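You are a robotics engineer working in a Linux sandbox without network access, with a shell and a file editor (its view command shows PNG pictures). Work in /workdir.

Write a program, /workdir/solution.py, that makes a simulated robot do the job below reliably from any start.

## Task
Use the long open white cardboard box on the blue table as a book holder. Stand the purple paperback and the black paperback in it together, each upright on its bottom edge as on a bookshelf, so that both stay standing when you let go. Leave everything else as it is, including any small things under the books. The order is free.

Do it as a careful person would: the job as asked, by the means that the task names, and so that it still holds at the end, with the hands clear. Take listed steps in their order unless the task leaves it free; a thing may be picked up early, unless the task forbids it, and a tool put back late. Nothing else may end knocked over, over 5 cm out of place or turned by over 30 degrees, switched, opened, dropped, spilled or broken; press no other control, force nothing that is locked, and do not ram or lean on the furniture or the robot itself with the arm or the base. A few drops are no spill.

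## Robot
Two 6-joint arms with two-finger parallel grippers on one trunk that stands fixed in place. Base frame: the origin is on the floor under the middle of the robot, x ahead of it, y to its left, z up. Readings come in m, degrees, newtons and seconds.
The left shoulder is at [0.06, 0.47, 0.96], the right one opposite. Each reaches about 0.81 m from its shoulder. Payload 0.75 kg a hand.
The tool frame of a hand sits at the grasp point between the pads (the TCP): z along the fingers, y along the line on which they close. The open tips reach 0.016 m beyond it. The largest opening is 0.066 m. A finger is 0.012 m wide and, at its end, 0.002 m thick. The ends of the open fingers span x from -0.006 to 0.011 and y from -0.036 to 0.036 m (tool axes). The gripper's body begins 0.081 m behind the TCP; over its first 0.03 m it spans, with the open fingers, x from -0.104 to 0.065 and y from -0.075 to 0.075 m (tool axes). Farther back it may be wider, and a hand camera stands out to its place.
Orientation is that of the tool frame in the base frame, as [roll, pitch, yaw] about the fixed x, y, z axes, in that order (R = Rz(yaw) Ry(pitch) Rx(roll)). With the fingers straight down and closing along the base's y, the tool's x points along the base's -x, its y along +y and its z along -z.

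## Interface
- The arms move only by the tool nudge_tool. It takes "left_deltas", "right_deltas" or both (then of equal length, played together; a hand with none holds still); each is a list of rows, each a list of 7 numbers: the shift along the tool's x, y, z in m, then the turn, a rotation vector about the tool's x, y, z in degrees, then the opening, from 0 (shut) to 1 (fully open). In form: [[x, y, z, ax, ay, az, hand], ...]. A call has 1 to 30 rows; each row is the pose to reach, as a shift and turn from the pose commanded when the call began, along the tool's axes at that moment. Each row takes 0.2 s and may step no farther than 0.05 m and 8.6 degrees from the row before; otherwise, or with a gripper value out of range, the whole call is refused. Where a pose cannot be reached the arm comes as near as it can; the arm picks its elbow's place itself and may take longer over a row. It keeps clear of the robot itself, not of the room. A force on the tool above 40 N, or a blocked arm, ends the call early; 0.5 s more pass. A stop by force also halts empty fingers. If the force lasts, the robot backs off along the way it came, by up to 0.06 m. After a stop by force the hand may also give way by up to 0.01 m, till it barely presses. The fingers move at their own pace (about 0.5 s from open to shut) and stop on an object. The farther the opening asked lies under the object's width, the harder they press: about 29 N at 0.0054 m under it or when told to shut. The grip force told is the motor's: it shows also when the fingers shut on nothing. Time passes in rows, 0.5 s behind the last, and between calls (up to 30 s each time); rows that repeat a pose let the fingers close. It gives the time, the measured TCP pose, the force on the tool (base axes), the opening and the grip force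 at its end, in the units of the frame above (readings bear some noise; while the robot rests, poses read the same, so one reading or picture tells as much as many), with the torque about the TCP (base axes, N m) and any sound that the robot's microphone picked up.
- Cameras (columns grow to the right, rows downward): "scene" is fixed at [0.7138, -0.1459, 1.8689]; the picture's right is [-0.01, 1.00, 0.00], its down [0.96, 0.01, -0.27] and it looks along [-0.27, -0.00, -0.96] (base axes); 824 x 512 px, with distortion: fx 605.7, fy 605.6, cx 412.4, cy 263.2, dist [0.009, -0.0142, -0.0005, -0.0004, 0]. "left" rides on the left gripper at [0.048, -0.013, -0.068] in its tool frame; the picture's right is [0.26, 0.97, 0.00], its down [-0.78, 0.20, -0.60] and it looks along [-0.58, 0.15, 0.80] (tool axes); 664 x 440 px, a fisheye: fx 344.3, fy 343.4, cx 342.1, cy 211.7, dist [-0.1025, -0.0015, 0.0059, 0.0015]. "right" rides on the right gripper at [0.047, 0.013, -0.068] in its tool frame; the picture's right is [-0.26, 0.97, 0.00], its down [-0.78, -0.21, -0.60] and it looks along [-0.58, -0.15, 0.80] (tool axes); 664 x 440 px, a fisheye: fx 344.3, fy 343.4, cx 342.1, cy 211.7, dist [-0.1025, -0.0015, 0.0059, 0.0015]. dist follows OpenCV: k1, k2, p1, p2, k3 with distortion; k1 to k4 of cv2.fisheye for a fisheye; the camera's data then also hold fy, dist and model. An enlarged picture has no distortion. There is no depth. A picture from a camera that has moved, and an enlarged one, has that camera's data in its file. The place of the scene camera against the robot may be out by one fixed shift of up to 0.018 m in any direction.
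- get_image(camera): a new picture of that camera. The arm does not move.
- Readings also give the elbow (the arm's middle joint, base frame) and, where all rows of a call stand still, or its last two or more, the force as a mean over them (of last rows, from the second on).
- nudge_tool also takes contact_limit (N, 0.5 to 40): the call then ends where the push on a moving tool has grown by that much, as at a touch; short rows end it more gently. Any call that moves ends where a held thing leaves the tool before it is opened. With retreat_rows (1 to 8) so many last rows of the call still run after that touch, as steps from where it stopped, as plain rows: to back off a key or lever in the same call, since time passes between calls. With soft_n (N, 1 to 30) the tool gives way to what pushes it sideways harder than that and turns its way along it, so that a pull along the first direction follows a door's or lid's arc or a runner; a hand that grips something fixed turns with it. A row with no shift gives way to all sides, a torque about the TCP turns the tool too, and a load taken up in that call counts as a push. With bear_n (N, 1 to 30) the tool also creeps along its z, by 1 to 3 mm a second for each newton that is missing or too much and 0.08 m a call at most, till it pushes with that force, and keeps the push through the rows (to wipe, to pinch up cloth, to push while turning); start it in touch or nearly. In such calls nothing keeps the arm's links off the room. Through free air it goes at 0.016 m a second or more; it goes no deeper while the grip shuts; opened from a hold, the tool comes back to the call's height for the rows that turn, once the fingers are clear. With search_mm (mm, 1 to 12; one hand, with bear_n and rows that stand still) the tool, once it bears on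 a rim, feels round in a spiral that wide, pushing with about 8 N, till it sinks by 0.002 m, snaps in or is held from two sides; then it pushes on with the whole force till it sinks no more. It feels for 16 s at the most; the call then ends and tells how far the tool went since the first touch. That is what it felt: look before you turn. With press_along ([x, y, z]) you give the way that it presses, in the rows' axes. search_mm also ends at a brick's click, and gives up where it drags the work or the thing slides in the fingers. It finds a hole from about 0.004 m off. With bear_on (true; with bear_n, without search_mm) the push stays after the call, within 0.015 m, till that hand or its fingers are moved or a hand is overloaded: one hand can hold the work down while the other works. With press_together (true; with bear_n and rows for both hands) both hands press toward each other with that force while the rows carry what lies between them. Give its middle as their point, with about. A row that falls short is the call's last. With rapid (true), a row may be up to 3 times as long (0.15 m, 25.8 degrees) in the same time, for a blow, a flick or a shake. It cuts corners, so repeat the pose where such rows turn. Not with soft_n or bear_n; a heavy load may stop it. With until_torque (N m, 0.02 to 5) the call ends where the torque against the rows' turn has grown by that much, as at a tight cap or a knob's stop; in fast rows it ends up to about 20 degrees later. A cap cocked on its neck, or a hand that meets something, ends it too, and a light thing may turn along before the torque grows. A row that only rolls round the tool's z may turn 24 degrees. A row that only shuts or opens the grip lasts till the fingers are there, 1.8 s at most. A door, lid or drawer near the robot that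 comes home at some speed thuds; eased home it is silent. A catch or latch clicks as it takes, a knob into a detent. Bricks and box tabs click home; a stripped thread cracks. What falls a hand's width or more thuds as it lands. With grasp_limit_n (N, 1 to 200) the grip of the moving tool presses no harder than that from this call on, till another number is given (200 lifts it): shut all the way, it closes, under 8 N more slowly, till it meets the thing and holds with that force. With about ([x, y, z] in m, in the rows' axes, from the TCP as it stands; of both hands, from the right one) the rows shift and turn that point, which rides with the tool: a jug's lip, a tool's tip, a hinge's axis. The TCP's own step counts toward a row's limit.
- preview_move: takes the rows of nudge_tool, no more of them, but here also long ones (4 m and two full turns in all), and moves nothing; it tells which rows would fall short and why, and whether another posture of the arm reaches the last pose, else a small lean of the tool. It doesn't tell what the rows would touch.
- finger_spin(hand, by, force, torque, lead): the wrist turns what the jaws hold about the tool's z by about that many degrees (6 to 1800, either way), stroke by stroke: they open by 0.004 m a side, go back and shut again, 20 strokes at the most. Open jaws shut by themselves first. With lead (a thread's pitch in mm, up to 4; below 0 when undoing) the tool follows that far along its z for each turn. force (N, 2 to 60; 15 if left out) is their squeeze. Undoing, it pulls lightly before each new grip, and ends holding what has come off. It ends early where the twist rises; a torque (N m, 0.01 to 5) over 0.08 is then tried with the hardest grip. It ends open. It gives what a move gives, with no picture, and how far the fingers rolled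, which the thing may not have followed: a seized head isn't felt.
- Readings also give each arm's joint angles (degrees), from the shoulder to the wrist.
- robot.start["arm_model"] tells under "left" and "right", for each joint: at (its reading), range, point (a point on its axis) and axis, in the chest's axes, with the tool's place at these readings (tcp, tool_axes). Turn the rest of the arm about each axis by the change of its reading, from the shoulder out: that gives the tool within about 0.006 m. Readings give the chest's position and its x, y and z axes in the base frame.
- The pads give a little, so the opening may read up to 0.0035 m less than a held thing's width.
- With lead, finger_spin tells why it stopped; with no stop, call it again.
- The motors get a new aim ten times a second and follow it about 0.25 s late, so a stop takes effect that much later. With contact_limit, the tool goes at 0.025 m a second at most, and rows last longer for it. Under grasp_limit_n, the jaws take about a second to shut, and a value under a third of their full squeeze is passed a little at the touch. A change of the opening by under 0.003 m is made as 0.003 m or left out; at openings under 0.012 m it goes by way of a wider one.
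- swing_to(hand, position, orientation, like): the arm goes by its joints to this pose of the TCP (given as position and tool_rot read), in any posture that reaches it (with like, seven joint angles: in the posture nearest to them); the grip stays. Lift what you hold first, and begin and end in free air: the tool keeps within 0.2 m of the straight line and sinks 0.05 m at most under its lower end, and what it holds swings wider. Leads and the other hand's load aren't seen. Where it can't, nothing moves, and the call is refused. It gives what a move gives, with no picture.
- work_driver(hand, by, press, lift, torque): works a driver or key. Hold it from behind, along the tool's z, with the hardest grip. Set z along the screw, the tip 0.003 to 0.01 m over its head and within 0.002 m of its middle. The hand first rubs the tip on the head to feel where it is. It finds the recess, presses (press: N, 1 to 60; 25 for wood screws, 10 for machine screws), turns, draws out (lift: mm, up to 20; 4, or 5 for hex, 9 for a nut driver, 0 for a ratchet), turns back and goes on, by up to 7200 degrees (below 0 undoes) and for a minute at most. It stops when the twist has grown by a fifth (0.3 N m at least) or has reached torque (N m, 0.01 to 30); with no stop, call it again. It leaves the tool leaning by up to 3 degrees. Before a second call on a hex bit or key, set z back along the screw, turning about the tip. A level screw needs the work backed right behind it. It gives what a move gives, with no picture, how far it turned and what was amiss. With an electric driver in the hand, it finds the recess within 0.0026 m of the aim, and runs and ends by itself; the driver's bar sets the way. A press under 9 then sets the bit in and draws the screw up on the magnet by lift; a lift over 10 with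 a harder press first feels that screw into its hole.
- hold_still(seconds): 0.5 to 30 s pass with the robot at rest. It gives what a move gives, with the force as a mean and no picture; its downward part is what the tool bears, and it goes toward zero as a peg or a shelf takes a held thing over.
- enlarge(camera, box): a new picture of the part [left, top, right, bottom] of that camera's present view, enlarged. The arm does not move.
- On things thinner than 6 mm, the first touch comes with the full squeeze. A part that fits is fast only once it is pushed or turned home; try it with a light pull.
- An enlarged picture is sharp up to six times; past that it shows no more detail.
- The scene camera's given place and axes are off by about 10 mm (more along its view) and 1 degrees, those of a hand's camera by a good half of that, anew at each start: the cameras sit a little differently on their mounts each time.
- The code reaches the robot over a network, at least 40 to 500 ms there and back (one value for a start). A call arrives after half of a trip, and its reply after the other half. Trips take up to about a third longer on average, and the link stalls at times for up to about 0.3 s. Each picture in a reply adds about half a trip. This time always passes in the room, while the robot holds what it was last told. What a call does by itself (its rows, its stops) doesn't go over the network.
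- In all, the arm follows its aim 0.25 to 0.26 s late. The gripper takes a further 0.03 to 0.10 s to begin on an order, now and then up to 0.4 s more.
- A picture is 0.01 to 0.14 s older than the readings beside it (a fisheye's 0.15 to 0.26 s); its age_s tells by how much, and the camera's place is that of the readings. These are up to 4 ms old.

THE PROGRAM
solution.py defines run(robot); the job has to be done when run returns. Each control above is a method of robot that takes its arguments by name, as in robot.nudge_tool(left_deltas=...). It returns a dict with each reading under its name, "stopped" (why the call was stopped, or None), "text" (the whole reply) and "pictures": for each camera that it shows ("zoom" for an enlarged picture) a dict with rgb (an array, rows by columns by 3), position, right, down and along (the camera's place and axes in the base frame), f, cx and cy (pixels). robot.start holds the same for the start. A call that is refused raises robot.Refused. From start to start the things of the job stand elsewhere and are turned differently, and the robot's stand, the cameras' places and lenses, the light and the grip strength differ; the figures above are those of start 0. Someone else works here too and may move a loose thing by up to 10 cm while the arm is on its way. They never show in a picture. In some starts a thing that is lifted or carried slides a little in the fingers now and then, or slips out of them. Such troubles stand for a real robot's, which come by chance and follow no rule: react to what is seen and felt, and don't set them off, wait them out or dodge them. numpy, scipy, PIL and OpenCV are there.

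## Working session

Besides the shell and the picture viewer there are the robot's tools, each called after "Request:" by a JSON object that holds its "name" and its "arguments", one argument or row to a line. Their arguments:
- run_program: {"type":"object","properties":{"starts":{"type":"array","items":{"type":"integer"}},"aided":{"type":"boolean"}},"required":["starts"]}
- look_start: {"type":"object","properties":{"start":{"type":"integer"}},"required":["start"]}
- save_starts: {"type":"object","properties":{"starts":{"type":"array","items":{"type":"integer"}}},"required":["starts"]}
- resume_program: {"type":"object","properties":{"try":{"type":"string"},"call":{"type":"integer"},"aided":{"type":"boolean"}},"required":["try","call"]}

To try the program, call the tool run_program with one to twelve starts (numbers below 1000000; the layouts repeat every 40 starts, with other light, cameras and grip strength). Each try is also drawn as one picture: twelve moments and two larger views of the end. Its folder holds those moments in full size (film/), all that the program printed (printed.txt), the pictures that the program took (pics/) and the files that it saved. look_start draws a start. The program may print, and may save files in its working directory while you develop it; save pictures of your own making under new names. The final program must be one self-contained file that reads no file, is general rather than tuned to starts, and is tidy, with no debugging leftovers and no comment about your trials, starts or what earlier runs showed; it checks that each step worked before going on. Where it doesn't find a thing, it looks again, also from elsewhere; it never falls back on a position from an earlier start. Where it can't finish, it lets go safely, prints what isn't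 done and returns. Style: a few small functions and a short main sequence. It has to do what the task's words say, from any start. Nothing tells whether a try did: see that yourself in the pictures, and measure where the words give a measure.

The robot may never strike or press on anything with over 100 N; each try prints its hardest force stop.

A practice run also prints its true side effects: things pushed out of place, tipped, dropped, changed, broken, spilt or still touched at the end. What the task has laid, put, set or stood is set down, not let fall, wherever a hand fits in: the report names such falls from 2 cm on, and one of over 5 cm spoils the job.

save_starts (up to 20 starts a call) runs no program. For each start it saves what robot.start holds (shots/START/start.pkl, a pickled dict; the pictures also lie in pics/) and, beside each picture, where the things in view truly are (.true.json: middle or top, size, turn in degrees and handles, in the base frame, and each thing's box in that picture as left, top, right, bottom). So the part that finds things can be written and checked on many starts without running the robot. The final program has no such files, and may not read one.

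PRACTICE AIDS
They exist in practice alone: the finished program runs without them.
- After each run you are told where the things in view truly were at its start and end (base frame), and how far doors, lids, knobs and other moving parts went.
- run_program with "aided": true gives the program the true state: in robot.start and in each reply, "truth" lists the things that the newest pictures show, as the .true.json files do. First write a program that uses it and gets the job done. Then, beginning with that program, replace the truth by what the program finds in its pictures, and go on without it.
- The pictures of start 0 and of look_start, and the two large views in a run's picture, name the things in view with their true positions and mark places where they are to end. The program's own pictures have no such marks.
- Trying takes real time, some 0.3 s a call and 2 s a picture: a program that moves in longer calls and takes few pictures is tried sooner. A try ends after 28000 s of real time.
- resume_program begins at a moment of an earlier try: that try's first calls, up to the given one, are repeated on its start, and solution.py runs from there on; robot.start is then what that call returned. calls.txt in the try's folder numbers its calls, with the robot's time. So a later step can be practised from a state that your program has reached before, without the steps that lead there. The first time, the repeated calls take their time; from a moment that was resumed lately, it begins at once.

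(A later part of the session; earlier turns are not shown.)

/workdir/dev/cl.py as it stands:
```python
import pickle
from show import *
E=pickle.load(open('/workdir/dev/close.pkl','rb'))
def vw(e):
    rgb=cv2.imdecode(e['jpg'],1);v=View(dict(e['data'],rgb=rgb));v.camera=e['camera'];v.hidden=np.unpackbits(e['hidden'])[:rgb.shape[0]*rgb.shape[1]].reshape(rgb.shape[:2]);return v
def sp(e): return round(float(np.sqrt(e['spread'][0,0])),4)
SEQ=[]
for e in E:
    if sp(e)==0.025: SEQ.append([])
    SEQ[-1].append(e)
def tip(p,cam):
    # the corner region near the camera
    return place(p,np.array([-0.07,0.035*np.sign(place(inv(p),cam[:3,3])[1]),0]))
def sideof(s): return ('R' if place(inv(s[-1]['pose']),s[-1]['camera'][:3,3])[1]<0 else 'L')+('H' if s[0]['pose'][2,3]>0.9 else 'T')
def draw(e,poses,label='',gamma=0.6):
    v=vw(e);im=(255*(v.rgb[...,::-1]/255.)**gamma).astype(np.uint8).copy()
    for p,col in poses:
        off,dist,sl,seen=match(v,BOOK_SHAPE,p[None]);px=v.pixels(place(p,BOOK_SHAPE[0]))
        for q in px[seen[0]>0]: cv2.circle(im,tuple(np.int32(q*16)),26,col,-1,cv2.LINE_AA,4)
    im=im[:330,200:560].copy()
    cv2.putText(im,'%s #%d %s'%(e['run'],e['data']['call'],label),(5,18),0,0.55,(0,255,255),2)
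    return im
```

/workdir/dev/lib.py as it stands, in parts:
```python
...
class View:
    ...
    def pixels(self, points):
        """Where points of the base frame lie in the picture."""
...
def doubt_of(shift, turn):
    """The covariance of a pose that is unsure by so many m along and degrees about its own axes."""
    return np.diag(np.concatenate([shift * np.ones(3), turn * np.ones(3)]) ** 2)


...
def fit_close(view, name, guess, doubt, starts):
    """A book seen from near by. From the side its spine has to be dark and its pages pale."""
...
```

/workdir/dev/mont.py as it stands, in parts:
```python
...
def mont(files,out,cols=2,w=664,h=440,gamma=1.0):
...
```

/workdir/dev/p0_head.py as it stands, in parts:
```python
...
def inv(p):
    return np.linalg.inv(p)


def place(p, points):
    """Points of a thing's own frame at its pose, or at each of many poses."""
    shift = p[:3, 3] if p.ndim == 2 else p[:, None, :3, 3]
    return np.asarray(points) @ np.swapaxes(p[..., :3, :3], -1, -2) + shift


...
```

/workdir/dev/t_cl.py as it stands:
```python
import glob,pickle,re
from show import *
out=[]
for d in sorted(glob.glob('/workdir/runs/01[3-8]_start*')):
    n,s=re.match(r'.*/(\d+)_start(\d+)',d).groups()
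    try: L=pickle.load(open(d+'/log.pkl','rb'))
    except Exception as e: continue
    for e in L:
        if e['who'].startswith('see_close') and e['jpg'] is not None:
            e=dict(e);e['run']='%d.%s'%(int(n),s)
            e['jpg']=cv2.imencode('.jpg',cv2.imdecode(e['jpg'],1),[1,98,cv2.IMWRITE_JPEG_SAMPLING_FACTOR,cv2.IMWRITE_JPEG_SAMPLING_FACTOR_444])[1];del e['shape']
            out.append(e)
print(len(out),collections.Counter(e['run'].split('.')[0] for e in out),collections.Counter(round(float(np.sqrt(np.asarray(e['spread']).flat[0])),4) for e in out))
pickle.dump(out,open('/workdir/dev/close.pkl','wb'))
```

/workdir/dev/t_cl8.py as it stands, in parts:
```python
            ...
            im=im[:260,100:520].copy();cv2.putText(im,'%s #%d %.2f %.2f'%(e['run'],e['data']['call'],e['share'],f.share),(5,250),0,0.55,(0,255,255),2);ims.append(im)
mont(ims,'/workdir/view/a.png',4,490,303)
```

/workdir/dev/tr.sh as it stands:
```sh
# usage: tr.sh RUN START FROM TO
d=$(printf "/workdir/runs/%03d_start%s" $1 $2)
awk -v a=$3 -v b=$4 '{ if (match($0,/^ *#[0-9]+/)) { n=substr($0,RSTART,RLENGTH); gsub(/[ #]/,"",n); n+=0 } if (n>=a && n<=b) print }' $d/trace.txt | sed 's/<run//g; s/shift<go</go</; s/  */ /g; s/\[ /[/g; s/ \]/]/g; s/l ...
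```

Request:
{"name": "run_program", "arguments": {
  "starts": [75,43,57,72,66,76,52,61,54,42,65,79]
}}

```text
start 75: the program ran to its end; ended at 362 s after 235 calls; force stops 0; side effects: none; picture: runs/019_start75/film.png
truly, at the start (base frame, m): paperback middle [0.551, -0.288, 0.799], turned 88.0 degrees; tissue box middle [0.519, -0.074, 0.756], turned -132.0 degrees; paperback middle [0.55, 0.207, 0.799], turned 88.0 degrees; power bank middle [0.55, 0.2, 0.746], turned -180.0 degrees; wallet middle [0.55, 0.2, 0.729], turned 180.0 degrees; soap box middle [0.55, -0.3, 0.737], turned 180.0 degrees
truly, at the end (base frame, m): paperback middle [0.556, -0.075, 0.812], turned -44.0 degrees; tissue box middle [0.519, -0.074, 0.756], turned -132.0 degrees; paperback middle [0.5, -0.077, 0.812], turned -44.0 degrees
truly, parts that move: back right wheel turns from 0 (shut) to 360 (open) degrees: 0 at the start, 0 to 0 on the way, 0 at the end; back right castor turns from 0 (shut) to 360 (open) degrees: -2.2 at the start, -2.2 to -2.2 on the way, -2.2 at the end; lid inner wheel turns from 0 (shut) to 360 (open) degrees: 0 at the start, 0 to 0 on the way, 0 at the end; lid inner castor turns from 0 (shut) to 360 (open) degrees: 1.9 at the start, 1.9 to 1.9 on the way, 1.9 at the end; back left wheel turns from 0 (shut) to 360 (open) degrees: -0 at the start, -0 to -0 on the way, -0 at the end; back left castor turns from 0 (shut) to 360 (open) degrees: 2.2 at the start, 2.2 to 2.2 on the way, 2.2 at the end
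TROUBLE #128 the right hand's camera does not show the black book where it should be see_close<grasp<hand_over<advance
The purple book stands in the box. The black book stands in the box.

start 43: the program ran to its end; ended at 379 s after 208 calls; force stops 0; side effects: none; picture: runs/019_start43/film.png
truly, at the start (base frame, m): paperback middle [0.551, -0.188, 0.799], turned 88.0 degrees; tissue box middle [0.562, 0.077, 0.756], turned -115.0 degrees; paperback middle [0.55, 0.307, 0.799], turned 88.0 degrees; soap box middle [0.55, 0.3, 0.771], turned 180.0 degrees; power bank middle [0.55, 0.3, 0.746], turned -180.0 degrees; wallet middle [0.55, 0.3, 0.729], turned 180.0 degrees; soap box middle [0.55, -0.2, 0.737], turned 180.0 degrees; back left wheel middle [0.728, 0.249, 0.754], turned to -0.0 degrees (shut 0.0, open 360.0)
truly, at the end (base frame, m): paperback middle [0.532, 0.059, 0.812], turned -25.0 degrees; tissue box middle [0.562, 0.077, 0.756], turned -115.0 degrees; paperback middle [0.582, 0.072, 0.812], turned -24.0 degrees
truly, parts that move: back left wheel turns from 0 (shut) to 360 (open) degrees: -0 at the start, -0 to -0 on the way, -0 at the end; back right wheel turns from 0 (shut) to 360 (open) degrees: 0 at the start, 0 to 0 on the way, 0 at the end; back right castor turns from 0 (shut) to 360 (open) degrees: -2.2 at the start, -2.2 to -2.2 on the way, -2.2 at the end; lid inner wheel turns from 0 (shut) to 360 (open) degrees: 0 at the start, 0 to 0 on the way, 0 at the end; lid inner castor turns from 0 (shut) to 360 (open) degrees: 1.9 at the start, 1.9 to 1.9 on the way, 1.9 at the end; back left castor turns from 0 (shut) to 360 (open) degrees: 2.2 at the start, 2.2 to 2.2 on the way, 2.2 at the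 end
refused after 69
The purple book stands in the box. The black book stands in the box.

start 57: the program ran to its end; ended at 286 s after 196 calls; force stops 0; side effects: none; picture: runs/019_start57/film.png
truly, at the start (base frame, m): paperback middle [0.551, -0.239, 0.802], turned -93.0 degrees; tissue box middle [0.598, -0.079, 0.756], turned -94.0 degrees; paperback middle [0.55, 0.257, 0.799], turned 88.0 degrees; power bank middle [0.55, 0.25, 0.746], turned -180.0 degrees; wallet middle [0.55, 0.25, 0.729], turned 180.0 degrees
truly, at the end (base frame, m): paperback middle [0.567, -0.108, 0.812], turned -5.0 degrees; tissue box middle [0.598, -0.079, 0.756], turned -94.0 degrees; paperback middle [0.622, -0.078, 0.812], turned -4.0 degrees
truly, parts that move: lid inner wheel turns from 0 (shut) to 360 (open) degrees: 0 at the start, 0 to 0 on the way, 0 at the end; lid inner castor turns from 0 (shut) to 360 (open) degrees: 1.9 at the start, 1.9 to 1.9 on the way, 1.9 at the end; back right wheel turns from 0 (shut) to 360 (open) degrees: 0 at the start, 0 to 0 on the way, 0 at the end; back right castor turns from 0 (shut) to 360 (open) degrees: -2.2 at the start, -2.2 to -2.2 on the way, -2.2 at the end; lid outer wheel turns from 0 (shut) to 360 (open) degrees: -0 at the start, -0 to -0 on the way, -0 at the end; back left wheel turns from 0 (shut) to 360 (open) degrees: -0 at the start, -0 to -0 on the way, -0 at the end; back left castor turns from 0 (shut) to 360 (open) degrees: 2.2 at the start, 2.2 to 2.2 on the way, 2.2 at the end; grey lint roller roll turns from 0 (shut) to 360 (open) degrees: -0.7 at the start, -0.7 to -0.7 on the way, -0.7 at the end
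The purple book stands in the box. The black book stands in the box.

start 72: the program ran to its end; ended at 325 s after 201 calls; force stops 0; side effects: none; picture: runs/019_start72/film.png
truly, at the start (base frame, m): paperback middle [0.601, -0.288, 0.799], turned 88.0 degrees; tissue box middle [0.592, -0.034, 0.756], turned -83.0 degrees; paperback middle [0.6, 0.207, 0.799], turned 88.0 degrees; power bank middle [0.6, 0.2, 0.746], turned -180.0 degrees; wallet middle [0.6, 0.2, 0.729], turned 180.0 degrees
truly, at the end (base frame, m): paperback middle [0.573, -0.044, 0.812], turned 9.0 degrees; tissue box middle [0.592, -0.034, 0.756], turned -83.0 degrees; paperback middle [0.621, -0.005, 0.812], turned 7.0 degrees
truly, parts that move: back left wheel turns from 0 (shut) to 360 (open) degrees: -0 at the start, -0 to -0 on the way, -0 at the end; back left castor turns from 0 (shut) to 360 (open) degrees: 2.2 at the start, 2.2 to 2.2 on the way, 2.2 at the end; back right wheel turns from 0 (shut) to 360 (open) degrees: 0 at the start, 0 to 0 on the way, 0 at the end; back right castor turns from 0 (shut) to 360 (open) degrees: -2.2 at the start, -2.2 to -2.2 on the way, -2.2 at the end; lid inner castor turns from 0 (shut) to 360 (open) degrees: 1.9 at the start, 1.9 to 1.9 on the way, 1.9 at the end; lid inner wheel turns from 0 (shut) to 360 (open) degrees: 0 at the start, 0 to 0 on the way, 0 at the end; lid outer wheel turns from 0 (shut) to 360 (open) degrees: -0 at the start, -0 to -0 on the way, -0 at the end
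refused after 60
The purple book stands in the box. The black book stands in the box.

start 66: the program ran to its end; ended at 349 s after 199 calls; force stops 0; side effects: none; picture: runs/019_start66/film.png
truly, at the start (base frame, m): paperback middle [0.501, -0.288, 0.799], turned 88.0 degrees; tissue box middle [0.503, -0.078, 0.756], turned 39.0 degrees; paperback middle [0.5, 0.207, 0.799], turned 88.0 degrees; soap box middle [0.5, 0.2, 0.771], turned 180.0 degrees; power bank middle [0.5, 0.2, 0.746], turned -180.0 degrees; wallet middle [0.5, 0.2, 0.729], turned 180.0 degrees; soap box middle [0.5, -0.3, 0.737], turned 180.0 degrees; back left wheel middle [0.678, 0.149, 0.754], turned to -0.0 degrees (shut 0.0, open 360.0); back left castor middle [0.698, 0.139, 0.754], turned to 2.2 degrees (shut 0.0, open 360.0)
truly, at the end (base frame, m): paperback middle [0.497, -0.072, 0.812], turned -51.0 degrees; tissue box middle [0.503, -0.078, 0.756], turned 39.0 degrees; paperback middle [0.541, -0.087, 0.812], turned -51.0 degrees
truly, parts that move: back left wheel turns from 0 (shut) to 360 (open) degrees: -0 at the start, -0 to -0 on the way, -0 at the end; back left castor turns from 0 (shut) to 360 (open) degrees: 2.2 at the start, 2.2 to 2.2 on the way, 2.2 at the end; back right wheel turns from 0 (shut) to 360 (open) degrees: 0 at the start, 0 to 0 on the way, 0 at the end; lid inner wheel turns from 0 (shut) to 360 (open) degrees: 0 at the start, 0 to 0 on the way, 0 at the end; lid inner castor turns from 0 (shut) to 360 (open) degrees: 1.9 at the start, 1.9 to 1.9 on the way, 1.9 at the end; back right castor turns from 0 (shut) to 360 (open) degrees: -2.2 at the start, -2.2 to -2.2 on the way, -2.2 at the end; lid outer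 wheel turns from 0 (shut) to 360 (open) degrees: -0 at the start, -0 to -0 on the way, -0 at the end
refused after 135
The purple book stands in the box. The black book stands in the box.

start 76: the program ran to its end; ended at 283 s after 201 calls; force stops 0; side effects: none; picture: runs/019_start76/film.png
truly, at the start (base frame, m): paperback middle [0.502, -0.239, 0.802], turned 0.0 degrees; tissue box middle [0.466, -0.078, 0.756], turned 55.0 degrees; paperback middle [0.5, 0.257, 0.799], turned 88.0 degrees; power bank middle [0.5, 0.25, 0.746], turned -180.0 degrees; wallet middle [0.5, 0.25, 0.729], turned 180.0 degrees
truly, at the end (base frame, m): paperback middle [0.497, -0.077, 0.812], turned -34.0 degrees; tissue box middle [0.466, -0.078, 0.756], turned 55.0 degrees; paperback middle [0.434, -0.078, 0.812], turned -34.0 degrees
truly, parts that move: back left wheel turns from 0 (shut) to 360 (open) degrees: -0 at the start, -0 to -0 on the way, -0 at the end; back left castor turns from 0 (shut) to 360 (open) degrees: 2.2 at the start, 2.2 to 2.2 on the way, 2.2 at the end; back right wheel turns from 0 (shut) to 360 (open) degrees: 0 at the start, 0 to 0 on the way, 0 at the end; back right castor turns from 0 (shut) to 360 (open) degrees: -2.2 at the start, -2.2 to -2.2 on the way, -2.2 at the end; lid inner wheel turns from 0 (shut) to 360 (open) degrees: 0 at the start, 0 to 0 on the way, 0 at the end; lid inner castor turns from 0 (shut) to 360 (open) degrees: 1.9 at the start, 1.9 to 1.9 on the way, 1.9 at the end
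refused after 153
The purple book stands in the box. The black book stands in the box.

start 52: the program ran to its end; ended at 274 s after 187 calls; force stops 0; side effects: none; picture: runs/019_start52/film.png
truly, at the start (base frame, m): paperback middle [0.551, -0.238, 0.799], turned 88.0 degrees; tissue box middle [0.487, 0.1, 0.756], turned 178.0 degrees; paperback middle [0.55, 0.257, 0.799], turned 88.0 degrees; power bank middle [0.55, 0.25, 0.746], turned -180.0 degrees; wallet middle [0.55, 0.25, 0.729], turned 180.0 degrees
truly, at the end (base frame, m): paperback middle [0.514, 0.113, 0.812], turned 87.0 degrees; tissue box middle [0.487, 0.1, 0.756], turned 178.0 degrees; paperback middle [0.479, 0.066, 0.812], turned 88.0 degrees
truly, parts that move: back left wheel turns from 0 (shut) to 360 (open) degrees: -0 at the start, -0 to -0 on the way, -0 at the end; back left castor turns from 0 (shut) to 360 (open) degrees: 2.2 at the start, 2.2 to 2.2 on the way, 2.2 at the end; back right wheel turns from 0 (shut) to 360 (open) degrees: 0 at the start, 0 to 0 on the way, 0 at the end; lid inner wheel turns from 0 (shut) to 360 (open) degrees: 0 at the start, 0 to 0 on the way, 0 at the end
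The purple book stands in the box. The black book stands in the box.

start 61: the program ran to its end; ended at 301 s after 183 calls; force stops 0; side effects: none; picture: runs/019_start61/film.png
truly, at the start (base frame, m): paperback middle [0.601, -0.288, 0.799], turned 88.0 degrees; tissue box middle [0.539, -0.067, 0.756], turned -47.0 degrees; paperback middle [0.6, 0.207, 0.799], turned 88.0 degrees; power bank middle [0.6, 0.2, 0.746], turned -180.0 degrees; wallet middle [0.6, 0.2, 0.729], turned 180.0 degrees
truly, at the end (base frame, m): paperback middle [0.513, -0.056, 0.812], turned 45.0 degrees; tissue box middle [0.539, -0.067, 0.756], turned -47.0 degrees; paperback middle [0.564, -0.049, 0.812], turned 43.0 degrees
truly, parts that move: back right wheel turns from 0 (shut) to 360 (open) degrees: 0 at the start, 0 to 0 on the way, 0 at the end; back right castor turns from 0 (shut) to 360 (open) degrees: -2.2 at the start, -2.2 to -2.2 on the way, -2.2 at the end; lid inner wheel turns from 0 (shut) to 360 (open) degrees: 0 at the start, 0 to 0 on the way, 0 at the end; lid inner castor turns from 0 (shut) to 360 (open) degrees: 1.9 at the start, 1.9 to 1.9 on the way, 1.9 at the end; back left wheel turns from 0 (shut) to 360 (open) degrees: -0 at the start, -0 to -0 on the way, -0 at the end; back left castor turns from 0 (shut) to 360 (open) degrees: 2.2 at the start, 2.2 to 2.2 on the way, 2.2 at the end
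The purple book stands in the box. The black book stands in the box.

start 54: the program ran to its end; ended at 310 s after 226 calls; force stops 0; side effects: none; picture: runs/019_start54/film.png
truly, at the start (base frame, m): paperback middle [0.601, -0.238, 0.799], turned 88.0 degrees; tissue box middle [0.638, -0.073, 0.756], turned 177.0 degrees; paperback middle [0.6, 0.257, 0.799], turned 88.0 degrees
truly, at the end (base frame, m): paperback middle [0.647, -0.103, 0.812], turned -94.0 degrees; tissue box middle [0.638, -0.073, 0.756], turned 177.0 degrees; paperback middle [0.617, -0.05, 0.812], turned -94.0 degrees
truly, parts that move: back right wheel turns from 0 (shut) to 360 (open) degrees: 0 at the start, 0 to 0 on the way, 0 at the end; back right castor turns from 0 (shut) to 360 (open) degrees: -2.2 at the start, -2.2 to -2.2 on the way, -2.2 at the end; back left wheel turns from 0 (shut) to 360 (open) degrees: -0 at the start, -0 to -0 on the way, -0 at the end; back left castor turns from 0 (shut) to 360 (open) degrees: 2.2 at the start, 2.2 to 2.2 on the way, 2.2 at the end; lid inner wheel turns from 0 (shut) to 360 (open) degrees: 0 at the start, 0 to 0 on the way, 0 at the end; lid inner castor turns from 0 (shut) to 360 (open) degrees: 1.9 at the start, 1.9 to 1.9 on the way, 1.9 at the end
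refused after 40
refused after 153
The purple book stands in the box. The black book stands in the box.

start 42: the program ran to its end; ended at 296 s after 206 calls; force stops 0; side effects: none; picture: runs/019_start42/film.png
truly, at the start (base frame, m): paperback middle [0.601, -0.238, 0.799], turned 88.0 degrees; tissue box middle [0.612, -0.076, 0.756], turned -34.0 degrees; paperback middle [0.6, 0.257, 0.799], turned 88.0 degrees; soap box middle [0.6, 0.25, 0.771], turned -180.0 degrees; power bank middle [0.6, 0.25, 0.746], turned -180.0 degrees; wallet middle [0.6, 0.25, 0.729], turned -180.0 degrees
truly, at the end (base frame, m): paperback middle [0.572, -0.089, 0.812], turned 55.0 degrees; tissue box middle [0.612, -0.076, 0.756], turned -34.0 degrees; paperback middle [0.629, -0.066, 0.812], turned 55.0 degrees
truly, parts that move: lid inner wheel turns from 0 (shut) to 360 (open) degrees: 0 at the start, 0 to 0 on the way, 0 at the end; lid inner castor turns from 0 (shut) to 360 (open) degrees: 1.9 at the start, 1.9 to 1.9 on the way, 1.9 at the end; back right wheel turns from 0 (shut) to 360 (open) degrees: 0 at the start, 0 to 0 on the way, 0 at the end; back right castor turns from 0 (shut) to 360 (open) degrees: -2.2 at the start, -2.2 to -2.2 on the way, -2.2 at the end; back left wheel turns from 0 (shut) to 360 (open) degrees: -0 at the start, -0 to -0 on the way, -0 at the end; back left castor turns from 0 (shut) to 360 (open) degrees: 2.2 at the start, 2.2 to 2.2 on the way, 2.2 at the end
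refused after 33
The purple book stands in the box. The black book stands in the box.

start 65: the program ran to its end; ended at 234 s after 169 calls; force stops 0; side effects: none; picture: runs/019_start65/film.png
truly, at the start (base frame, m): paperback middle [0.501, -0.188, 0.799], turned 88.0 degrees; tissue box middle [0.469, 0.024, 0.756], turned 16.0 degrees; paperback middle [0.5, 0.307, 0.799], turned 88.0 degrees; soap box middle [0.5, 0.3, 0.771], turned -180.0 degrees; power bank middle [0.5, 0.3, 0.746], turned -180.0 degrees; wallet middle [0.5, 0.3, 0.729], turned -180.0 degrees; soap box middle [0.5, -0.2, 0.737], turned -180.0 degrees; back left wheel middle [0.678, 0.249, 0.754], turned to -0.0 degrees (shut 0.0, open 360.0); back left castor middle [0.698, 0.239, 0.754], turned to 2.2 degrees (shut 0.0, open 360.0)
truly, at the end (base frame, m): paperback middle [0.474, -0.005, 0.812], turned -75.0 degrees; tissue box middle [0.469, 0.024, 0.756], turned 16.0 degrees; paperback middle [0.484, 0.043, 0.812], turned 106.0 degrees
truly, parts that move: back left wheel turns from 0 (shut) to 360 (open) degrees: -0 at the start, -0 to -0 on the way, -0 at the end; back left castor turns from 0 (shut) to 360 (open) degrees: 2.2 at the start, 2.2 to 2.2 on the way, 2.2 at the end; back right wheel turns from 0 (shut) to 360 (open) degrees: 0 at the start, 0 to 0 on the way, 0 at the end; back right castor turns from 0 (shut) to 360 (open) degrees: -2.2 at the start, -2.2 to -2.2 on the way, -2.2 at the end; lid inner wheel turns from 0 (shut) to 360 (open) degrees: 0 at the start, 0 to 0 on the way, 0 at the end; lid inner castor turns from 0 (shut) to 360 (open) degrees: 1.9 at the start, 1.9 to 1.9 on the way, 1.9 at the end
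The purple book stands in the box. The black book stands in the box.

start 79: the program ran to its end; ended at 292 s after 195 calls; force stops 0; side effects: none; picture: runs/019_start79/film.png
truly, at the start (base frame, m): paperback middle [0.601, -0.238, 0.799], turned 88.0 degrees; tissue box middle [0.602, -0.02, 0.756], turned 119.0 degrees; paperback middle [0.6, 0.257, 0.799], turned 88.0 degrees; power bank middle [0.6, 0.25, 0.746], turned -180.0 degrees; wallet middle [0.6, 0.25, 0.729], turned 180.0 degrees
truly, at the end (base frame, m): paperback middle [0.642, -0.032, 0.812], turned 29.0 degrees; tissue box middle [0.602, -0.02, 0.756], turned 119.0 degrees; paperback middle [0.587, -0.031, 0.812], turned 29.0 degrees
truly, parts that move: back left wheel turns from 0 (shut) to 360 (open) degrees: -0 at the start, -0 to -0 on the way, -0 at the end; back left castor turns from 0 (shut) to 360 (open) degrees: 2.2 at the start, 2.2 to 2.2 on the way, 2.2 at the end; back right wheel turns from 0 (shut) to 360 (open) degrees: 0 at the start, 0 to 0 on the way, 0 at the end; back right castor turns from 0 (shut) to 360 (open) degrees: -2.2 at the start, -2.2 to -2.2 on the way, -2.2 at the end; lid inner wheel turns from 0 (shut) to 360 (open) degrees: 0 at the start, 0 to 0 on the way, 0 at the end; lid inner castor turns from 0 (shut) to 360 (open) degrees: 1.9 at the start, 1.9 to 1.9 on the way, 1.9 at the end; lid outer wheel turns from 0 (shut) to 360 (open) degrees: -0 at the start, -0 to -0 on the way, -0 at the end
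The purple book stands in the box. The black book stands in the box.
```

```bash
cd /workdir/runs; ls 019_start75 019_start75/film; cd ../dev; cat mont.py; sh tr.sh 19 75 115 130 170 | grep -v swing
```

```text
019_start75:
calls.txt
film
film.png
log.pkl
pics
printed.txt
solution.py
trace.txt

019_start75/film:
00_0s.png
01_13s.png
02_36s.png
03_58s.png
04_81s.png
05_111s.png
06_137s.png
07_170s.png
08_207s.png
09_256s.png
10_312s.png
11_362s.png
import sys,cv2,numpy as np
def mont(files,out,cols=2,w=664,h=440,gamma=1.0):
    ims=[]
    for f in files:
        im=cv2.imread(f) if isinstance(f,str) else f
        s=min(w/im.shape[1],h/im.shape[0]); im=cv2.resize(im,None,fx=s,fy=s,interpolation=cv2.INTER_AREA if s<1 else cv2.INTER_CUBIC)
        if gamma!=1: im=(255*(im/255.)**gamma).astype(np.uint8)
        c=np.zeros((h,w,3),np.uint8); c[:im.shape[0],:im.shape[1]]=im[:h,:w]
        if isinstance(f,str): cv2.putText(c,f.split('/')[-1][:-4],(4,16),0,0.5,(0,255,255),1)
        ims.append(c)
    while len(ims)%cols: ims.append(np.zeros_like(ims[0]))
    cv2.imwrite(out,np.vstack([np.hstack(ims[i:i+cols]) for i in range(0,len(ims),cols)]))
if __name__=='__main__':
    mont(sys.argv[4:],'/workdir/view/'+sys.argv[1]+'.png',int(sys.argv[2]),int(sys.argv[3]),int(int(sys.argv[3])*0.665),0.8)
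#118 right 
 fit see_close<grasp 0.86 n312 at [0.595 0.013 0.986] h2.9 lean [-1. -8.1] step [45. 13. -44.] [-8.2 0.8 3.]
 #121 t186 r go<grasp<hand_over p[0.54 -0.127 1.077] q[19 24 82 -95 -57 -13] F[3 2 5] w0.0658 
#122 right 
 fit see_close<grasp 0.83 n312 at [0.589 0.029 0.976] h2.8 lean [-1.7 -8.5] step [-6. 17. -7.] [-0.5 0.7 -0.]
 #123 t190 r go<grasp<hand_over p[0.525 -0.066 1.003] q[27 31 85 -85 -49 -24] F[-4 -2 4] w0.0658 
#124 right 
 fit see_close<grasp 0.87 n312 at [0.594 0.046 0.983] h2.2 lean [-2.4 -9.9] step [6. 16. 9.] [-1.3 0.7 -0.4]
 #125 t192 r go<grasp<hand_over p[0.527 0.007 0.993] q[34 39 72 -90 -41 -14] F[-17 -14 1] w0.0658 
 #126 t193 r go<grasp<hand_over p[0.529 0.009 0.997] q[34 39 72 -90 -41 -14] F[-16 -11 1] w0.0658 
 #127 t194 r go<grasp<hand_over p[0.529 0.009 0.997] q[34 39 71 -90 -41 -14] F[-4 -3 1] w0.0658 
#128 right 
 fit see_close<grasp 0.56 n312 at [0.598 0.04 0.994] h2.2 lean [-2. -9.1] step [4. -8. 10.] [0.8 -0.3 -0.]
Trouble: the right hand's camera does not show the black book where it should be.
TROUBLE #128 the right hand's camera does not show the black book where it should be
#129 scene 
 #130 t196 l set_fingers<draw_back<_d p[0.48 0.032 1.032] q[40 24 103 -32 -42 -65] F[3 -2 -5] w0.0218 
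```

View /workdir/runs/019_start75/film.png

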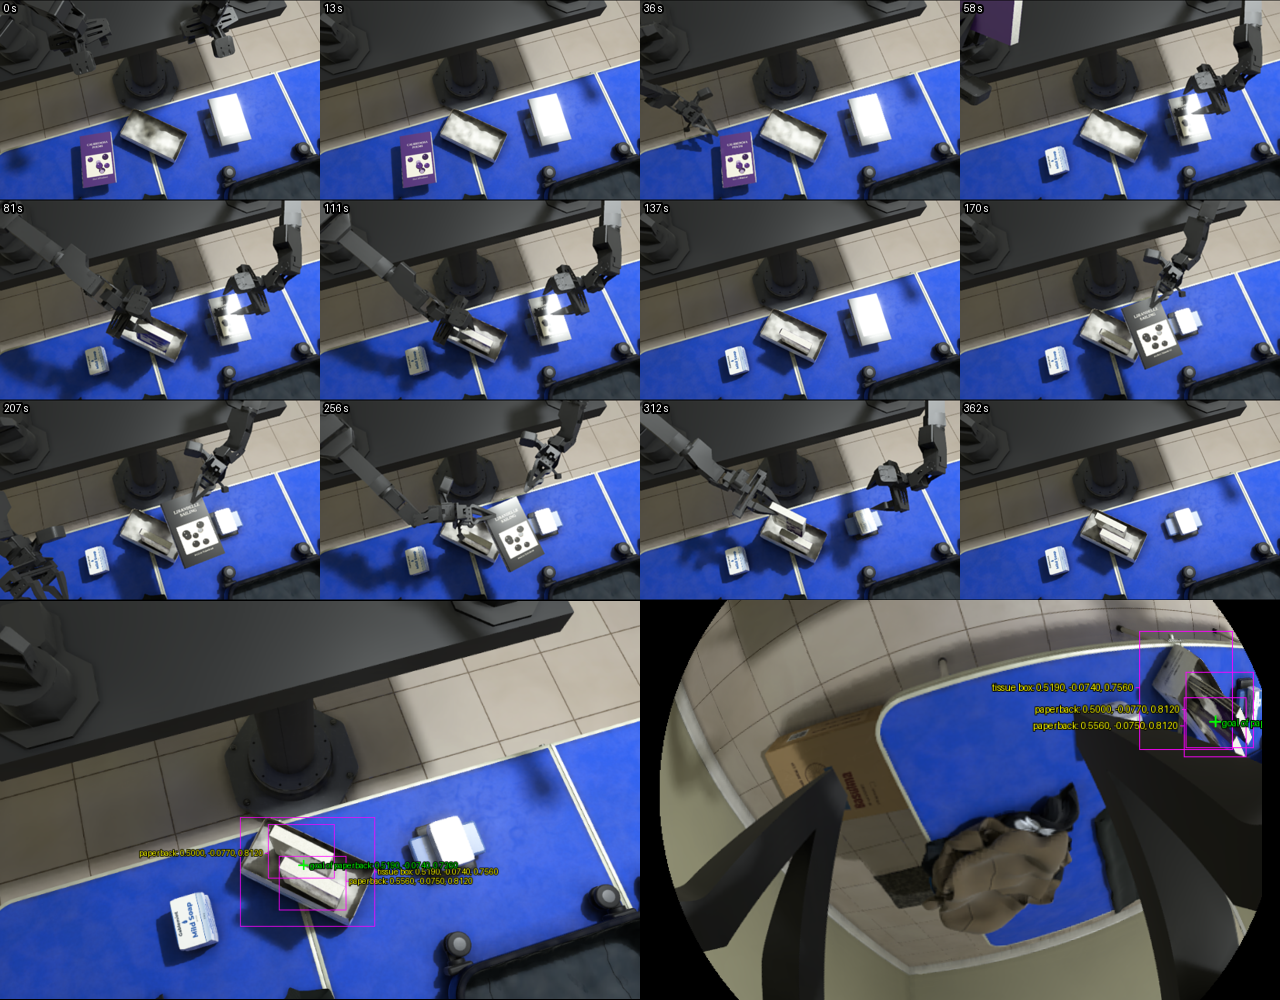

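```bash
cd /workdir/dev; grep -E "fing|see_close" ../runs/019_start75/trace.txt | sed 's/  */ /g' | cut -c1-150; grep -B1 see_close ../runs/019_start75/trace.txt | grep -o "^#[0-9]*" | tr '\n' ' '; grep -h fing ../runs/019_start{43,57,72}/trace.txt | grep fit| sed 's/  */ /g' | cut -c1-150
```

```text
 fit calibrate<survey fing share 0.92 n146 at [0.303 0.563 1.112] h179.8 lean(y,z) [ 1.1 -0.6] step [3. 2. 2.] [ 0.3 -0.2 0. ]
 fit calibrate<survey fing share 0.91 n146 at [ 0.298 -0.565 1.127] h180.0 lean(y,z) [1.2 0.1] step [ 7. -4. -12.] [-0.1 0.1 0.1]
 fit see_close<grasp book share 0.87 n256 at [ 0.529 -0.26 0.785] h-1.5 lean(y,z) [ 0.8 -4.1] step [-42. 25. -18.] [-4. -1.1 6. ]
 fit see_close<grasp book share 0.91 n256 at [ 0.518 -0.23 0.806] h1.2 lean(y,z) [1. 0.7] step [-12. 28. 24.] [ 4.8 -0.2 2.7]
 fit see_close<grasp book share 0.91 n256 at [ 0.524 -0.23 0.808] h1.5 lean(y,z) [0.7 1.8] step [7. 0. 2.] [1.1 0.4 0.3]
 fit see_close<grasp book share 0.92 n256 at [ 0.529 -0.225 0.802] h1.5 lean(y,z) [1.1 2.1] step [ 5. 5. -6.] [ 0.4 -0.5 0.1]
 #29 t42 r set_fingers<grasp<take<advance p[ 0.457 -0.259 0.805] q[ 14 48 131 148 86 91] F[-4 -3 6] w0.0221 
 #76 t120 r set_fingers<let_go<stand<advance p[ 0.531 -0.072 0.896] q[ 39 33 85 15 19 -28] F[ 0 -1 3] w0.0526 
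 #78 t124 r set_fingers<let_go<stand<advance p[ 0.492 -0.111 0.938] q[ 38 20 97 15 22 -28] F[13 9 -2] w0.0658 
 fit see_close<grasp book share 0.90 n312 at [0.502 0.199 0.791] h-10.8 lean(y,z) [-0.1 2.4] step [-63. -13. -12.] [ 2.5 0. -6.5]
 fit see_close<grasp book share 0.88 n312 at [0.508 0.185 0.806] h-9.7 lean(y,z) [1.6 0.2] step [ 9. -11. 16.] [-2.2 -1.7 1.1]
 fit see_close<grasp book share 0.87 n312 at [0.512 0.18 0.809] h-9.6 lean(y,z) [2. 0.4] step [ 5. -4. 2.] [ 0.2 -0.3 0.2]
 fit see_close<grasp book share 0.94 n312 at [0.517 0.184 0.808] h-9.8 lean(y,z) [2.5 0.3] step [ 4. 4. -1.] [-0.1 -0.5 -0.3]
 #106 t164 l set_fingers<grasp<take<advance p[0.453 0.23 0.81 ] q[ 9 48 119 -62 -80 -81] F[-4 1 4] w0.0222 
 fit see_close<grasp book share 0.86 n312 at [0.595 0.013 0.986] h2.9 lean(y,z) [-1. -8.1] step [ 45. 13. -44.] [-8.2 0.8 3. ]
 fit see_close<grasp book share 0.83 n312 at [0.589 0.029 0.976] h2.8 lean(y,z) [-1.7 -8.5] step [-6. 17. -7.] [-0.5 0.7 -0. ]
 fit see_close<grasp book share 0.87 n312 at [0.594 0.046 0.983] h2.2 lean(y,z) [-2.4 -9.9] step [ 6. 16. 9.] [-1.3 0.7 -0.4]
 fit see_close<grasp book share 0.56 n312 at [0.598 0.04 0.994] h2.2 lean(y,z) [-2. -9.1] step [ 4. -8. 10.] [ 0.8 -0.3 -0. ]
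 #130 t196 l set_fingers<draw_back<_d<run p[0.48 0.032 1.032] q[ 40 24 103 -32 -42 -65] F[ 3 -2 -5] w0.0218 
 #131 t199 r set_fingers<let_go<draw_back<_d p[0.529 0.009 0.997] q[ 34 39 71 -90 -41 -14] F[-4 -3 1] w0.0658 
 #133 t202 r set_fingers<let_go<draw_back<_d p[ 0.514 -0.064 1.005] q[ 28 29 87 -88 -47 -21] F[16 10 -4] w0.0658 
 fit see_close<grasp book share 0.89 n312 at [0.603 0.011 0.986] h3.7 lean(y,z) [-1.5 -6.7] step [ 53. 11. -44.] [-6.7 1.3 3.8]
 fit see_close<grasp book share 0.86 n312 at [0.579 0.026 0.973] h5.5 lean(y,z) [-3.4 -7.2] step [-23. 19. -11.] [-0.6 1.7 2. ]
 fit see_close<grasp book share 0.83 n312 at [0.573 0.031 0.981] h4.4 lean(y,z) [-3.3 -7.9] step [-6. 4. 8.] [-0.7 0. -1.1]
 fit see_close<grasp book share 0.70 n312 at [0.575 0.037 0.994] h5.8 lean(y,z) [-2.9 -9.5] step [ 2. 4. 14.] [-1.6 -0.6 1.3]
 #166 t250 r set_fingers<grasp<hand_over<advance p[ 0.513 -0.004 1.007] q[ 33 36 75 -92 -46 -14] F[-10 -7 0] w0.0230 
 #167 t253 l set_fingers<let_go<hand_over<advance p[0.479 0.031 1.032] q[ 40 24 103 -32 -42 -65] F[ 4 -2 -5] w0.0528 
 #169 t257 l set_fingers<let_go<hand_over<advance p[0.441 0.099 1.03 ] q[ 35 14 120 -34 -51 -66] F[13 -9 -3] w0.0658 
 #220 t341 r set_fingers<let_go<stand<advance p[ 0.445 -0.069 0.875] q[ 42 33 117 -14 -48 2] F[-5 -5 6] w0.0530 
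 #222 t344 r set_fingers<let_go<stand<advance p[ 0.398 -0.131 0.882] q[ 40 25 134 -16 -56 1] F[ 8 7 -11] w0.0659 
#18 #23 #25 #27 #93 #98 #101 #103 #118 #122 #124 #128 #155 #159 #161 #164  fit calibrate<survey fing share 0.87 n146 at [0.31 0.567 1.107] h179.9 lean(y,z) [ 1.2 -0.1] step [-4. 6. 7.] [-0.2 -0. 0. ]
 fit calibrate<survey fing share 0.92 n146 at [ 0.305 -0.559 1.114] h-179.6 lean(y,z) [1.4 0.2] step [ 1. 2. -0.] [ 0.2 0.2 -0.3]
 fit calibrate<survey fing share 0.92 n146 at [0.3 0.558 1.118] h-179.9 lean(y,z) [ 1.5 -0.2] step [ 6. -2. -4.] [-0.2 0.2 -0.1]
 fit calibrate<survey fing share 0.93 n146 at [ 0.313 -0.567 1.11 ] h179.7 lean(y,z) [1.1 0.9] step [-9. -3. 3.] [-0.5 -0. 0.3]
 fit calibrate<survey fing share 0.93 n146 at [0.31 0.559 1.108] h-180.0 lean(y,z) [ 1.2 -0.4] step [-4. -1. 6.] [ 0.1 0.1 -0. ]
 fit calibrate<survey fing share 0.94 n146 at [ 0.307 -0.567 1.115] h179.7 lean(y,z) [1.2 0.8] step [-3. -4. -1.] [-0.3 -0. 0.2]
```

```bash
cd /workdir/dev; sed -i "s/01\[3-8\]_start/01[3-9]_start/" t_cl.py; python3 t_cl.py; cat > t_cl10.py <<'EOF'
from cl import *
from multiprocessing import Pool
import sys
PRI=[(0.025,4),(0.013,3),(float(sys.argv[1]),1.5),(float(sys.argv[2]),1.2)]
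def job(i):
    s=SEQ[i];sd=sideof(s);name='black' if sd in('RH','LT') else 'purple'
    g=s[0]['guess'];P=[];sh=[]
    for e,(a,b) in zip(s,PRI):
        v=vw(e);f=fit_close(v,name,g,doubt_of(a,b),500+int(1.5e5*a));g=f.pose;P.append(g);sh.append(f.share)
    cam=s[3]['camera']
    st=[(place(inv(a),tip(b,cam))-place(inv(a),tip(a,cam)))*1000 for a,b in zip(P,P[1:])]
    xs=np.linspace(-0.11,-0.03,320);zs=np.linspace(-0.02,0.02,160)
    pts=np.stack(np.broadcast_arrays(xs[:,None],-0.056 if sd[0]=='R' else 0.056,zs[None]),-1)
    px=v.pixels(place(g,pts)).astype(np.float32)
    im=cv2.remap((255*(v.rgb[...,::-1]/255.)**0.5).astype(np.uint8),px,None,cv2.INTER_LINEAR)
    for z in (-0.011,0.011): im[::4,int((z+0.02)*4000)]=(0,255,0)
    im[int(0.021*4000),::3]=(0,255,0)
    cv2.putText(im,e['run'],(5,22),0,0.8,(0,255,255),2)
    return ' '.join(map(str,[s[0]['run'],sd,*[x.round().astype(int) for x in st],np.round(sh,2)])),im
if __name__=='__main__':
    idx=[i for i,s in enumerate(SEQ) if len(s)==4 and sideof(s) in sys.argv[3:] and s[0]['data']['call']!=275]
    R=Pool(2).map(job,idx,1);open('o1.txt','w').write('\n'.join(r[0] for r in R))
    mont([r[1] for r in R],'/workdir/view/a.png',13 if len(R)<40 else 22,140 if len(R)<40 else 88,280 if len(R)<40 else 176)
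EOF
OMP_NUM_THREADS=1 python3 t_cl10.py 0.008 0.007 RH;  sed 's/  */ /g; s/\[ /[/g' o1.txt
```

```text
521 Counter({'19': 144, '18': 143, '17': 102, '14': 76, '13': 56}) Counter({0.025: 138, 0.013: 128, 0.005: 128, 0.004: 127})
13.16 RH [31 -23 -7] [9 5 9] [-10 0 1] [0.83 0.83 0.9 0.87]
13.17 RH [18 6 -11] [-8 -6 9] [2 -10 -3] [0.84 0.83 0.89 0.87]
13.3 RH [11 -18 -13] [-1 4 -2] [-4 -7 -3] [0.84 0.84 0.89 0.9 ]
14.16 RH [33 -24 0] [7 5 7] [-11 0 0] [0.79 0.82 0.92 0.89]
14.23 RH [5 0 0] [4 5 3] [-2 -2 2] [0.85 0.85 0.87 0.89]
14.26 RH [-9 4 -4] [4 5 1] [-2 -2 1] [0.83 0.88 0.88 0.89]
14.3 RH [15 -5 -20] [-8 -4 6] [0 -11 -1] [0.84 0.84 0.89 0.92]
17.23 RH [7 0 -2] [2 7 2] [-2 -1 1] [0.86 0.84 0.87 0.93]
17.25 RH [-3 5 -1] [-1 18 5] [0 -7 4] [0.86 0.87 0.89 0.89]
17.29 RH [-17 8 0] [0 11 4] [0 -1 2] [0.87 0.87 0.89 0.87]
17.3 RH [15 -5 -22] [-6 -7 8] [-4 -8 -2] [0.84 0.84 0.89 0.91]
18.34 RH [8 -7 0] [2 5 2] [-2 -3 0] [0.85 0.88 0.87 0.92]
18.35 RH [-19 17 -4] [-3 2 4] [1 17 11] [0.86 0.88 0.9 0.91]
18.35 RH [-18 17 -4] [-3 1 3] [-5 12 11] [0.86 0.89 0.88 0.88]
18.36 RH [24 4 -9] [0 -2 6] [-17 -9 0] [0.82 0.82 0.84 0.87]
18.37 RH [-6 1 0] [1 12 3] [-2 -7 0] [0.84 0.87 0.9 0.88]
18.38 RH [17 -14 -7] [0 9 0] [-4 -6 0] [0.86 0.83 0.87 0.88]
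18.457 RH [12 -10 -2] [-4 8 0] [2 -11 -4] [0.83 0.84 0.89 0.89]
19.43 RH [14 -5 -21] [-5 -8 6] [-4 -9 -3] [0.83 0.83 0.9 0.82]
19.54 RH [5 17 -8] [-7 -7 10] [-1 -5 -3] [0.85 0.83 0.93 0.86]
19.57 RH [14 -6 2] [-1 8 -2] [-2 -9 -4] [0.84 0.82 0.89 0.89]
19.66 RH [-9 9 -7] [7 10 -3] [-4 -10 2] [0.83 0.86 0.91 0.92]
19.75 RH [-6 18 -6] [5 17 12] [1 -6 15] [0.86 0.83 0.87 0.74]
19.75 RH [-22 16 -9] [2 18 11] [-12 -3 14] [0.89 0.86 0.87 0.82]
19.76 RH [20 -8 -5] [-1 11 -4] [-14 -10 0] [0.82 0.83 0.88 0.91]
```

View /workdir/view/a.png

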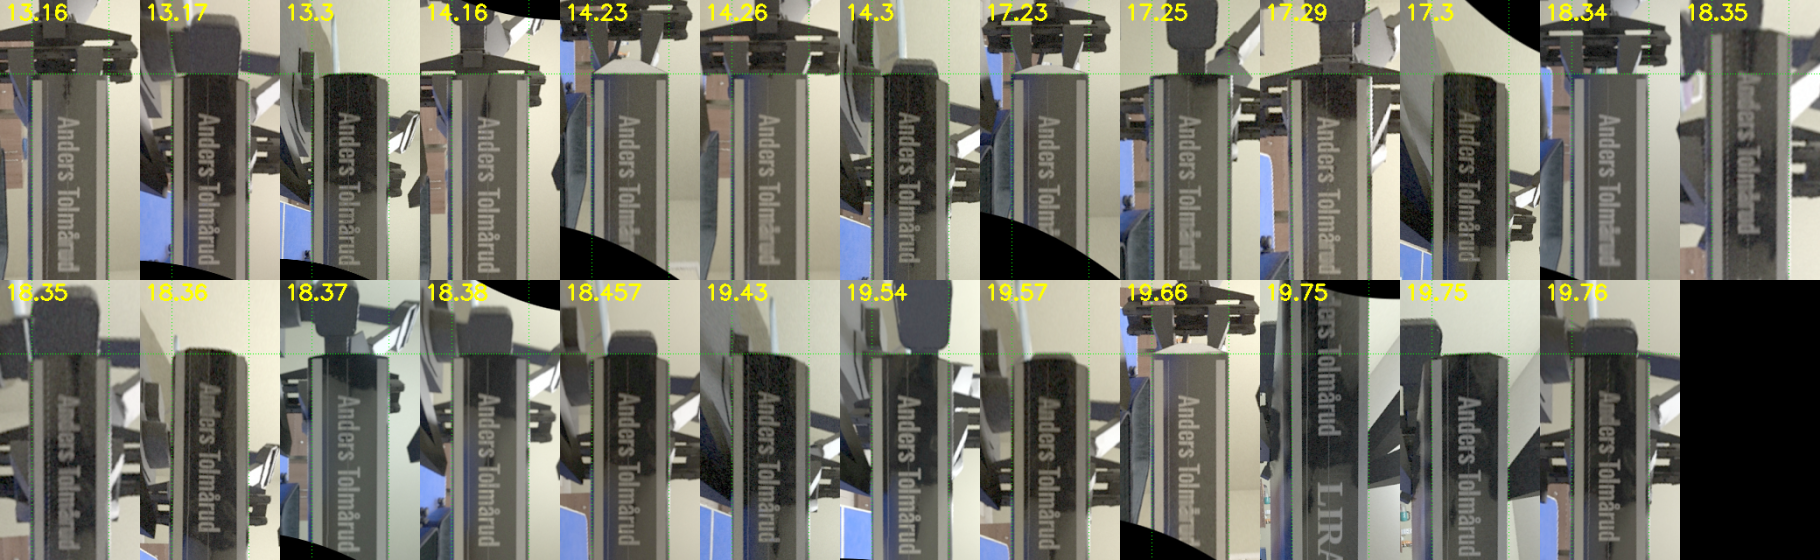

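```bash
cd /workdir/dev; python3 show.py 4 490 19.75:118,122,124,128,155,159,161,164; sh tr.sh 19 75 150 170 170 | grep -v swing; grep -h "fit calib" ../runs/018_start35/trace.txt
```

```text
#155 right 
 fit see_close<grasp 0.89 n312 at [0.603 0.011 0.986] h3.7 lean [-1.5 -6.7] step [53. 11. -44.] [-6.7 1.3 3.8]
 #158 t239 r go<grasp<hand_over p[0.55 -0.13 1.075] q[18 27 80 -94 -59 -12] F[4 1 6] w0.0658 
#159 right 
 fit see_close<grasp 0.86 n312 at [0.579 0.026 0.973] h5.5 lean [-3.4 -7.2] step [-23. 19. -11.] [-0.6 1.7 2.]
 #160 t243 r go<grasp<hand_over p[0.52 -0.07 1.001] q[26 32 85 -85 -53 -24] F[4 1 5] w0.0658 
#161 right 
 fit see_close<grasp 0.83 n312 at [0.573 0.031 0.981] h4.4 lean [-3.3 -7.9] step [-6. 4. 8.] [-0.7 0. -1.1]
 #162 t245 r go<grasp<hand_over p[0.507 -0.01 0.991] q[33 36 80 -84 -45 -21] F[-14 -10 2] w0.0658 
 #163 t246 r go<grasp<hand_over p[0.509 -0.008 0.996] q[33 36 79 -84 -45 -21] F[-18 -11 0] w0.0658 
#164 right 
 fit see_close<grasp 0.70 n312 at [0.575 0.037 0.994] h5.8 lean [-2.9 -9.5] step [2. 4. 14.] [-1.6 -0.6 1.3]
 #165 t248 r go<grasp<hand_over p[0.513 -0.004 1.009] q[33 36 75 -91 -45 -14] F[-17 -9 0] w0.0658 
 #166 t250 r set_fingers<grasp<hand_over<advance p[0.513 -0.004 1.007] q[33 36 75 -92 -46 -14] F[-10 -7 0] w0.0230 
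 #167 t253 l set_fingers<let_go<hand_over<advance p[0.479 0.031 1.032] q[40 24 103 -32 -42 -65] F[4 -2 -5] w0.0528 
 #168 t256 l go<let_go<hand_over p[0.441 0.098 1.028] q[35 14 120 -34 -50 -66] F[13 -10 -5] w0.0528 
 #169 t257 l set_fingers<let_go<hand_over<advance p[0.441 0.099 1.03] q[35 14 120 -34 -51 -66] F[13 -9 -3] w0.0658 
      fit calibrate<survey fing share 0.86 n146 at [0.301 0.561 1.117] h-179.9 lean(y,z) [ 1.2 -0.8] step [ 4.  0. -2.] [ 0.5  0.  -0.2]
      fit calibrate<survey fing share 0.88 n146 at [ 0.304 -0.557  1.117] h-179.9 lean(y,z) [1.  0.2] step [ 1.  4. -2.] [-0.  -0.3 -0.1]
```

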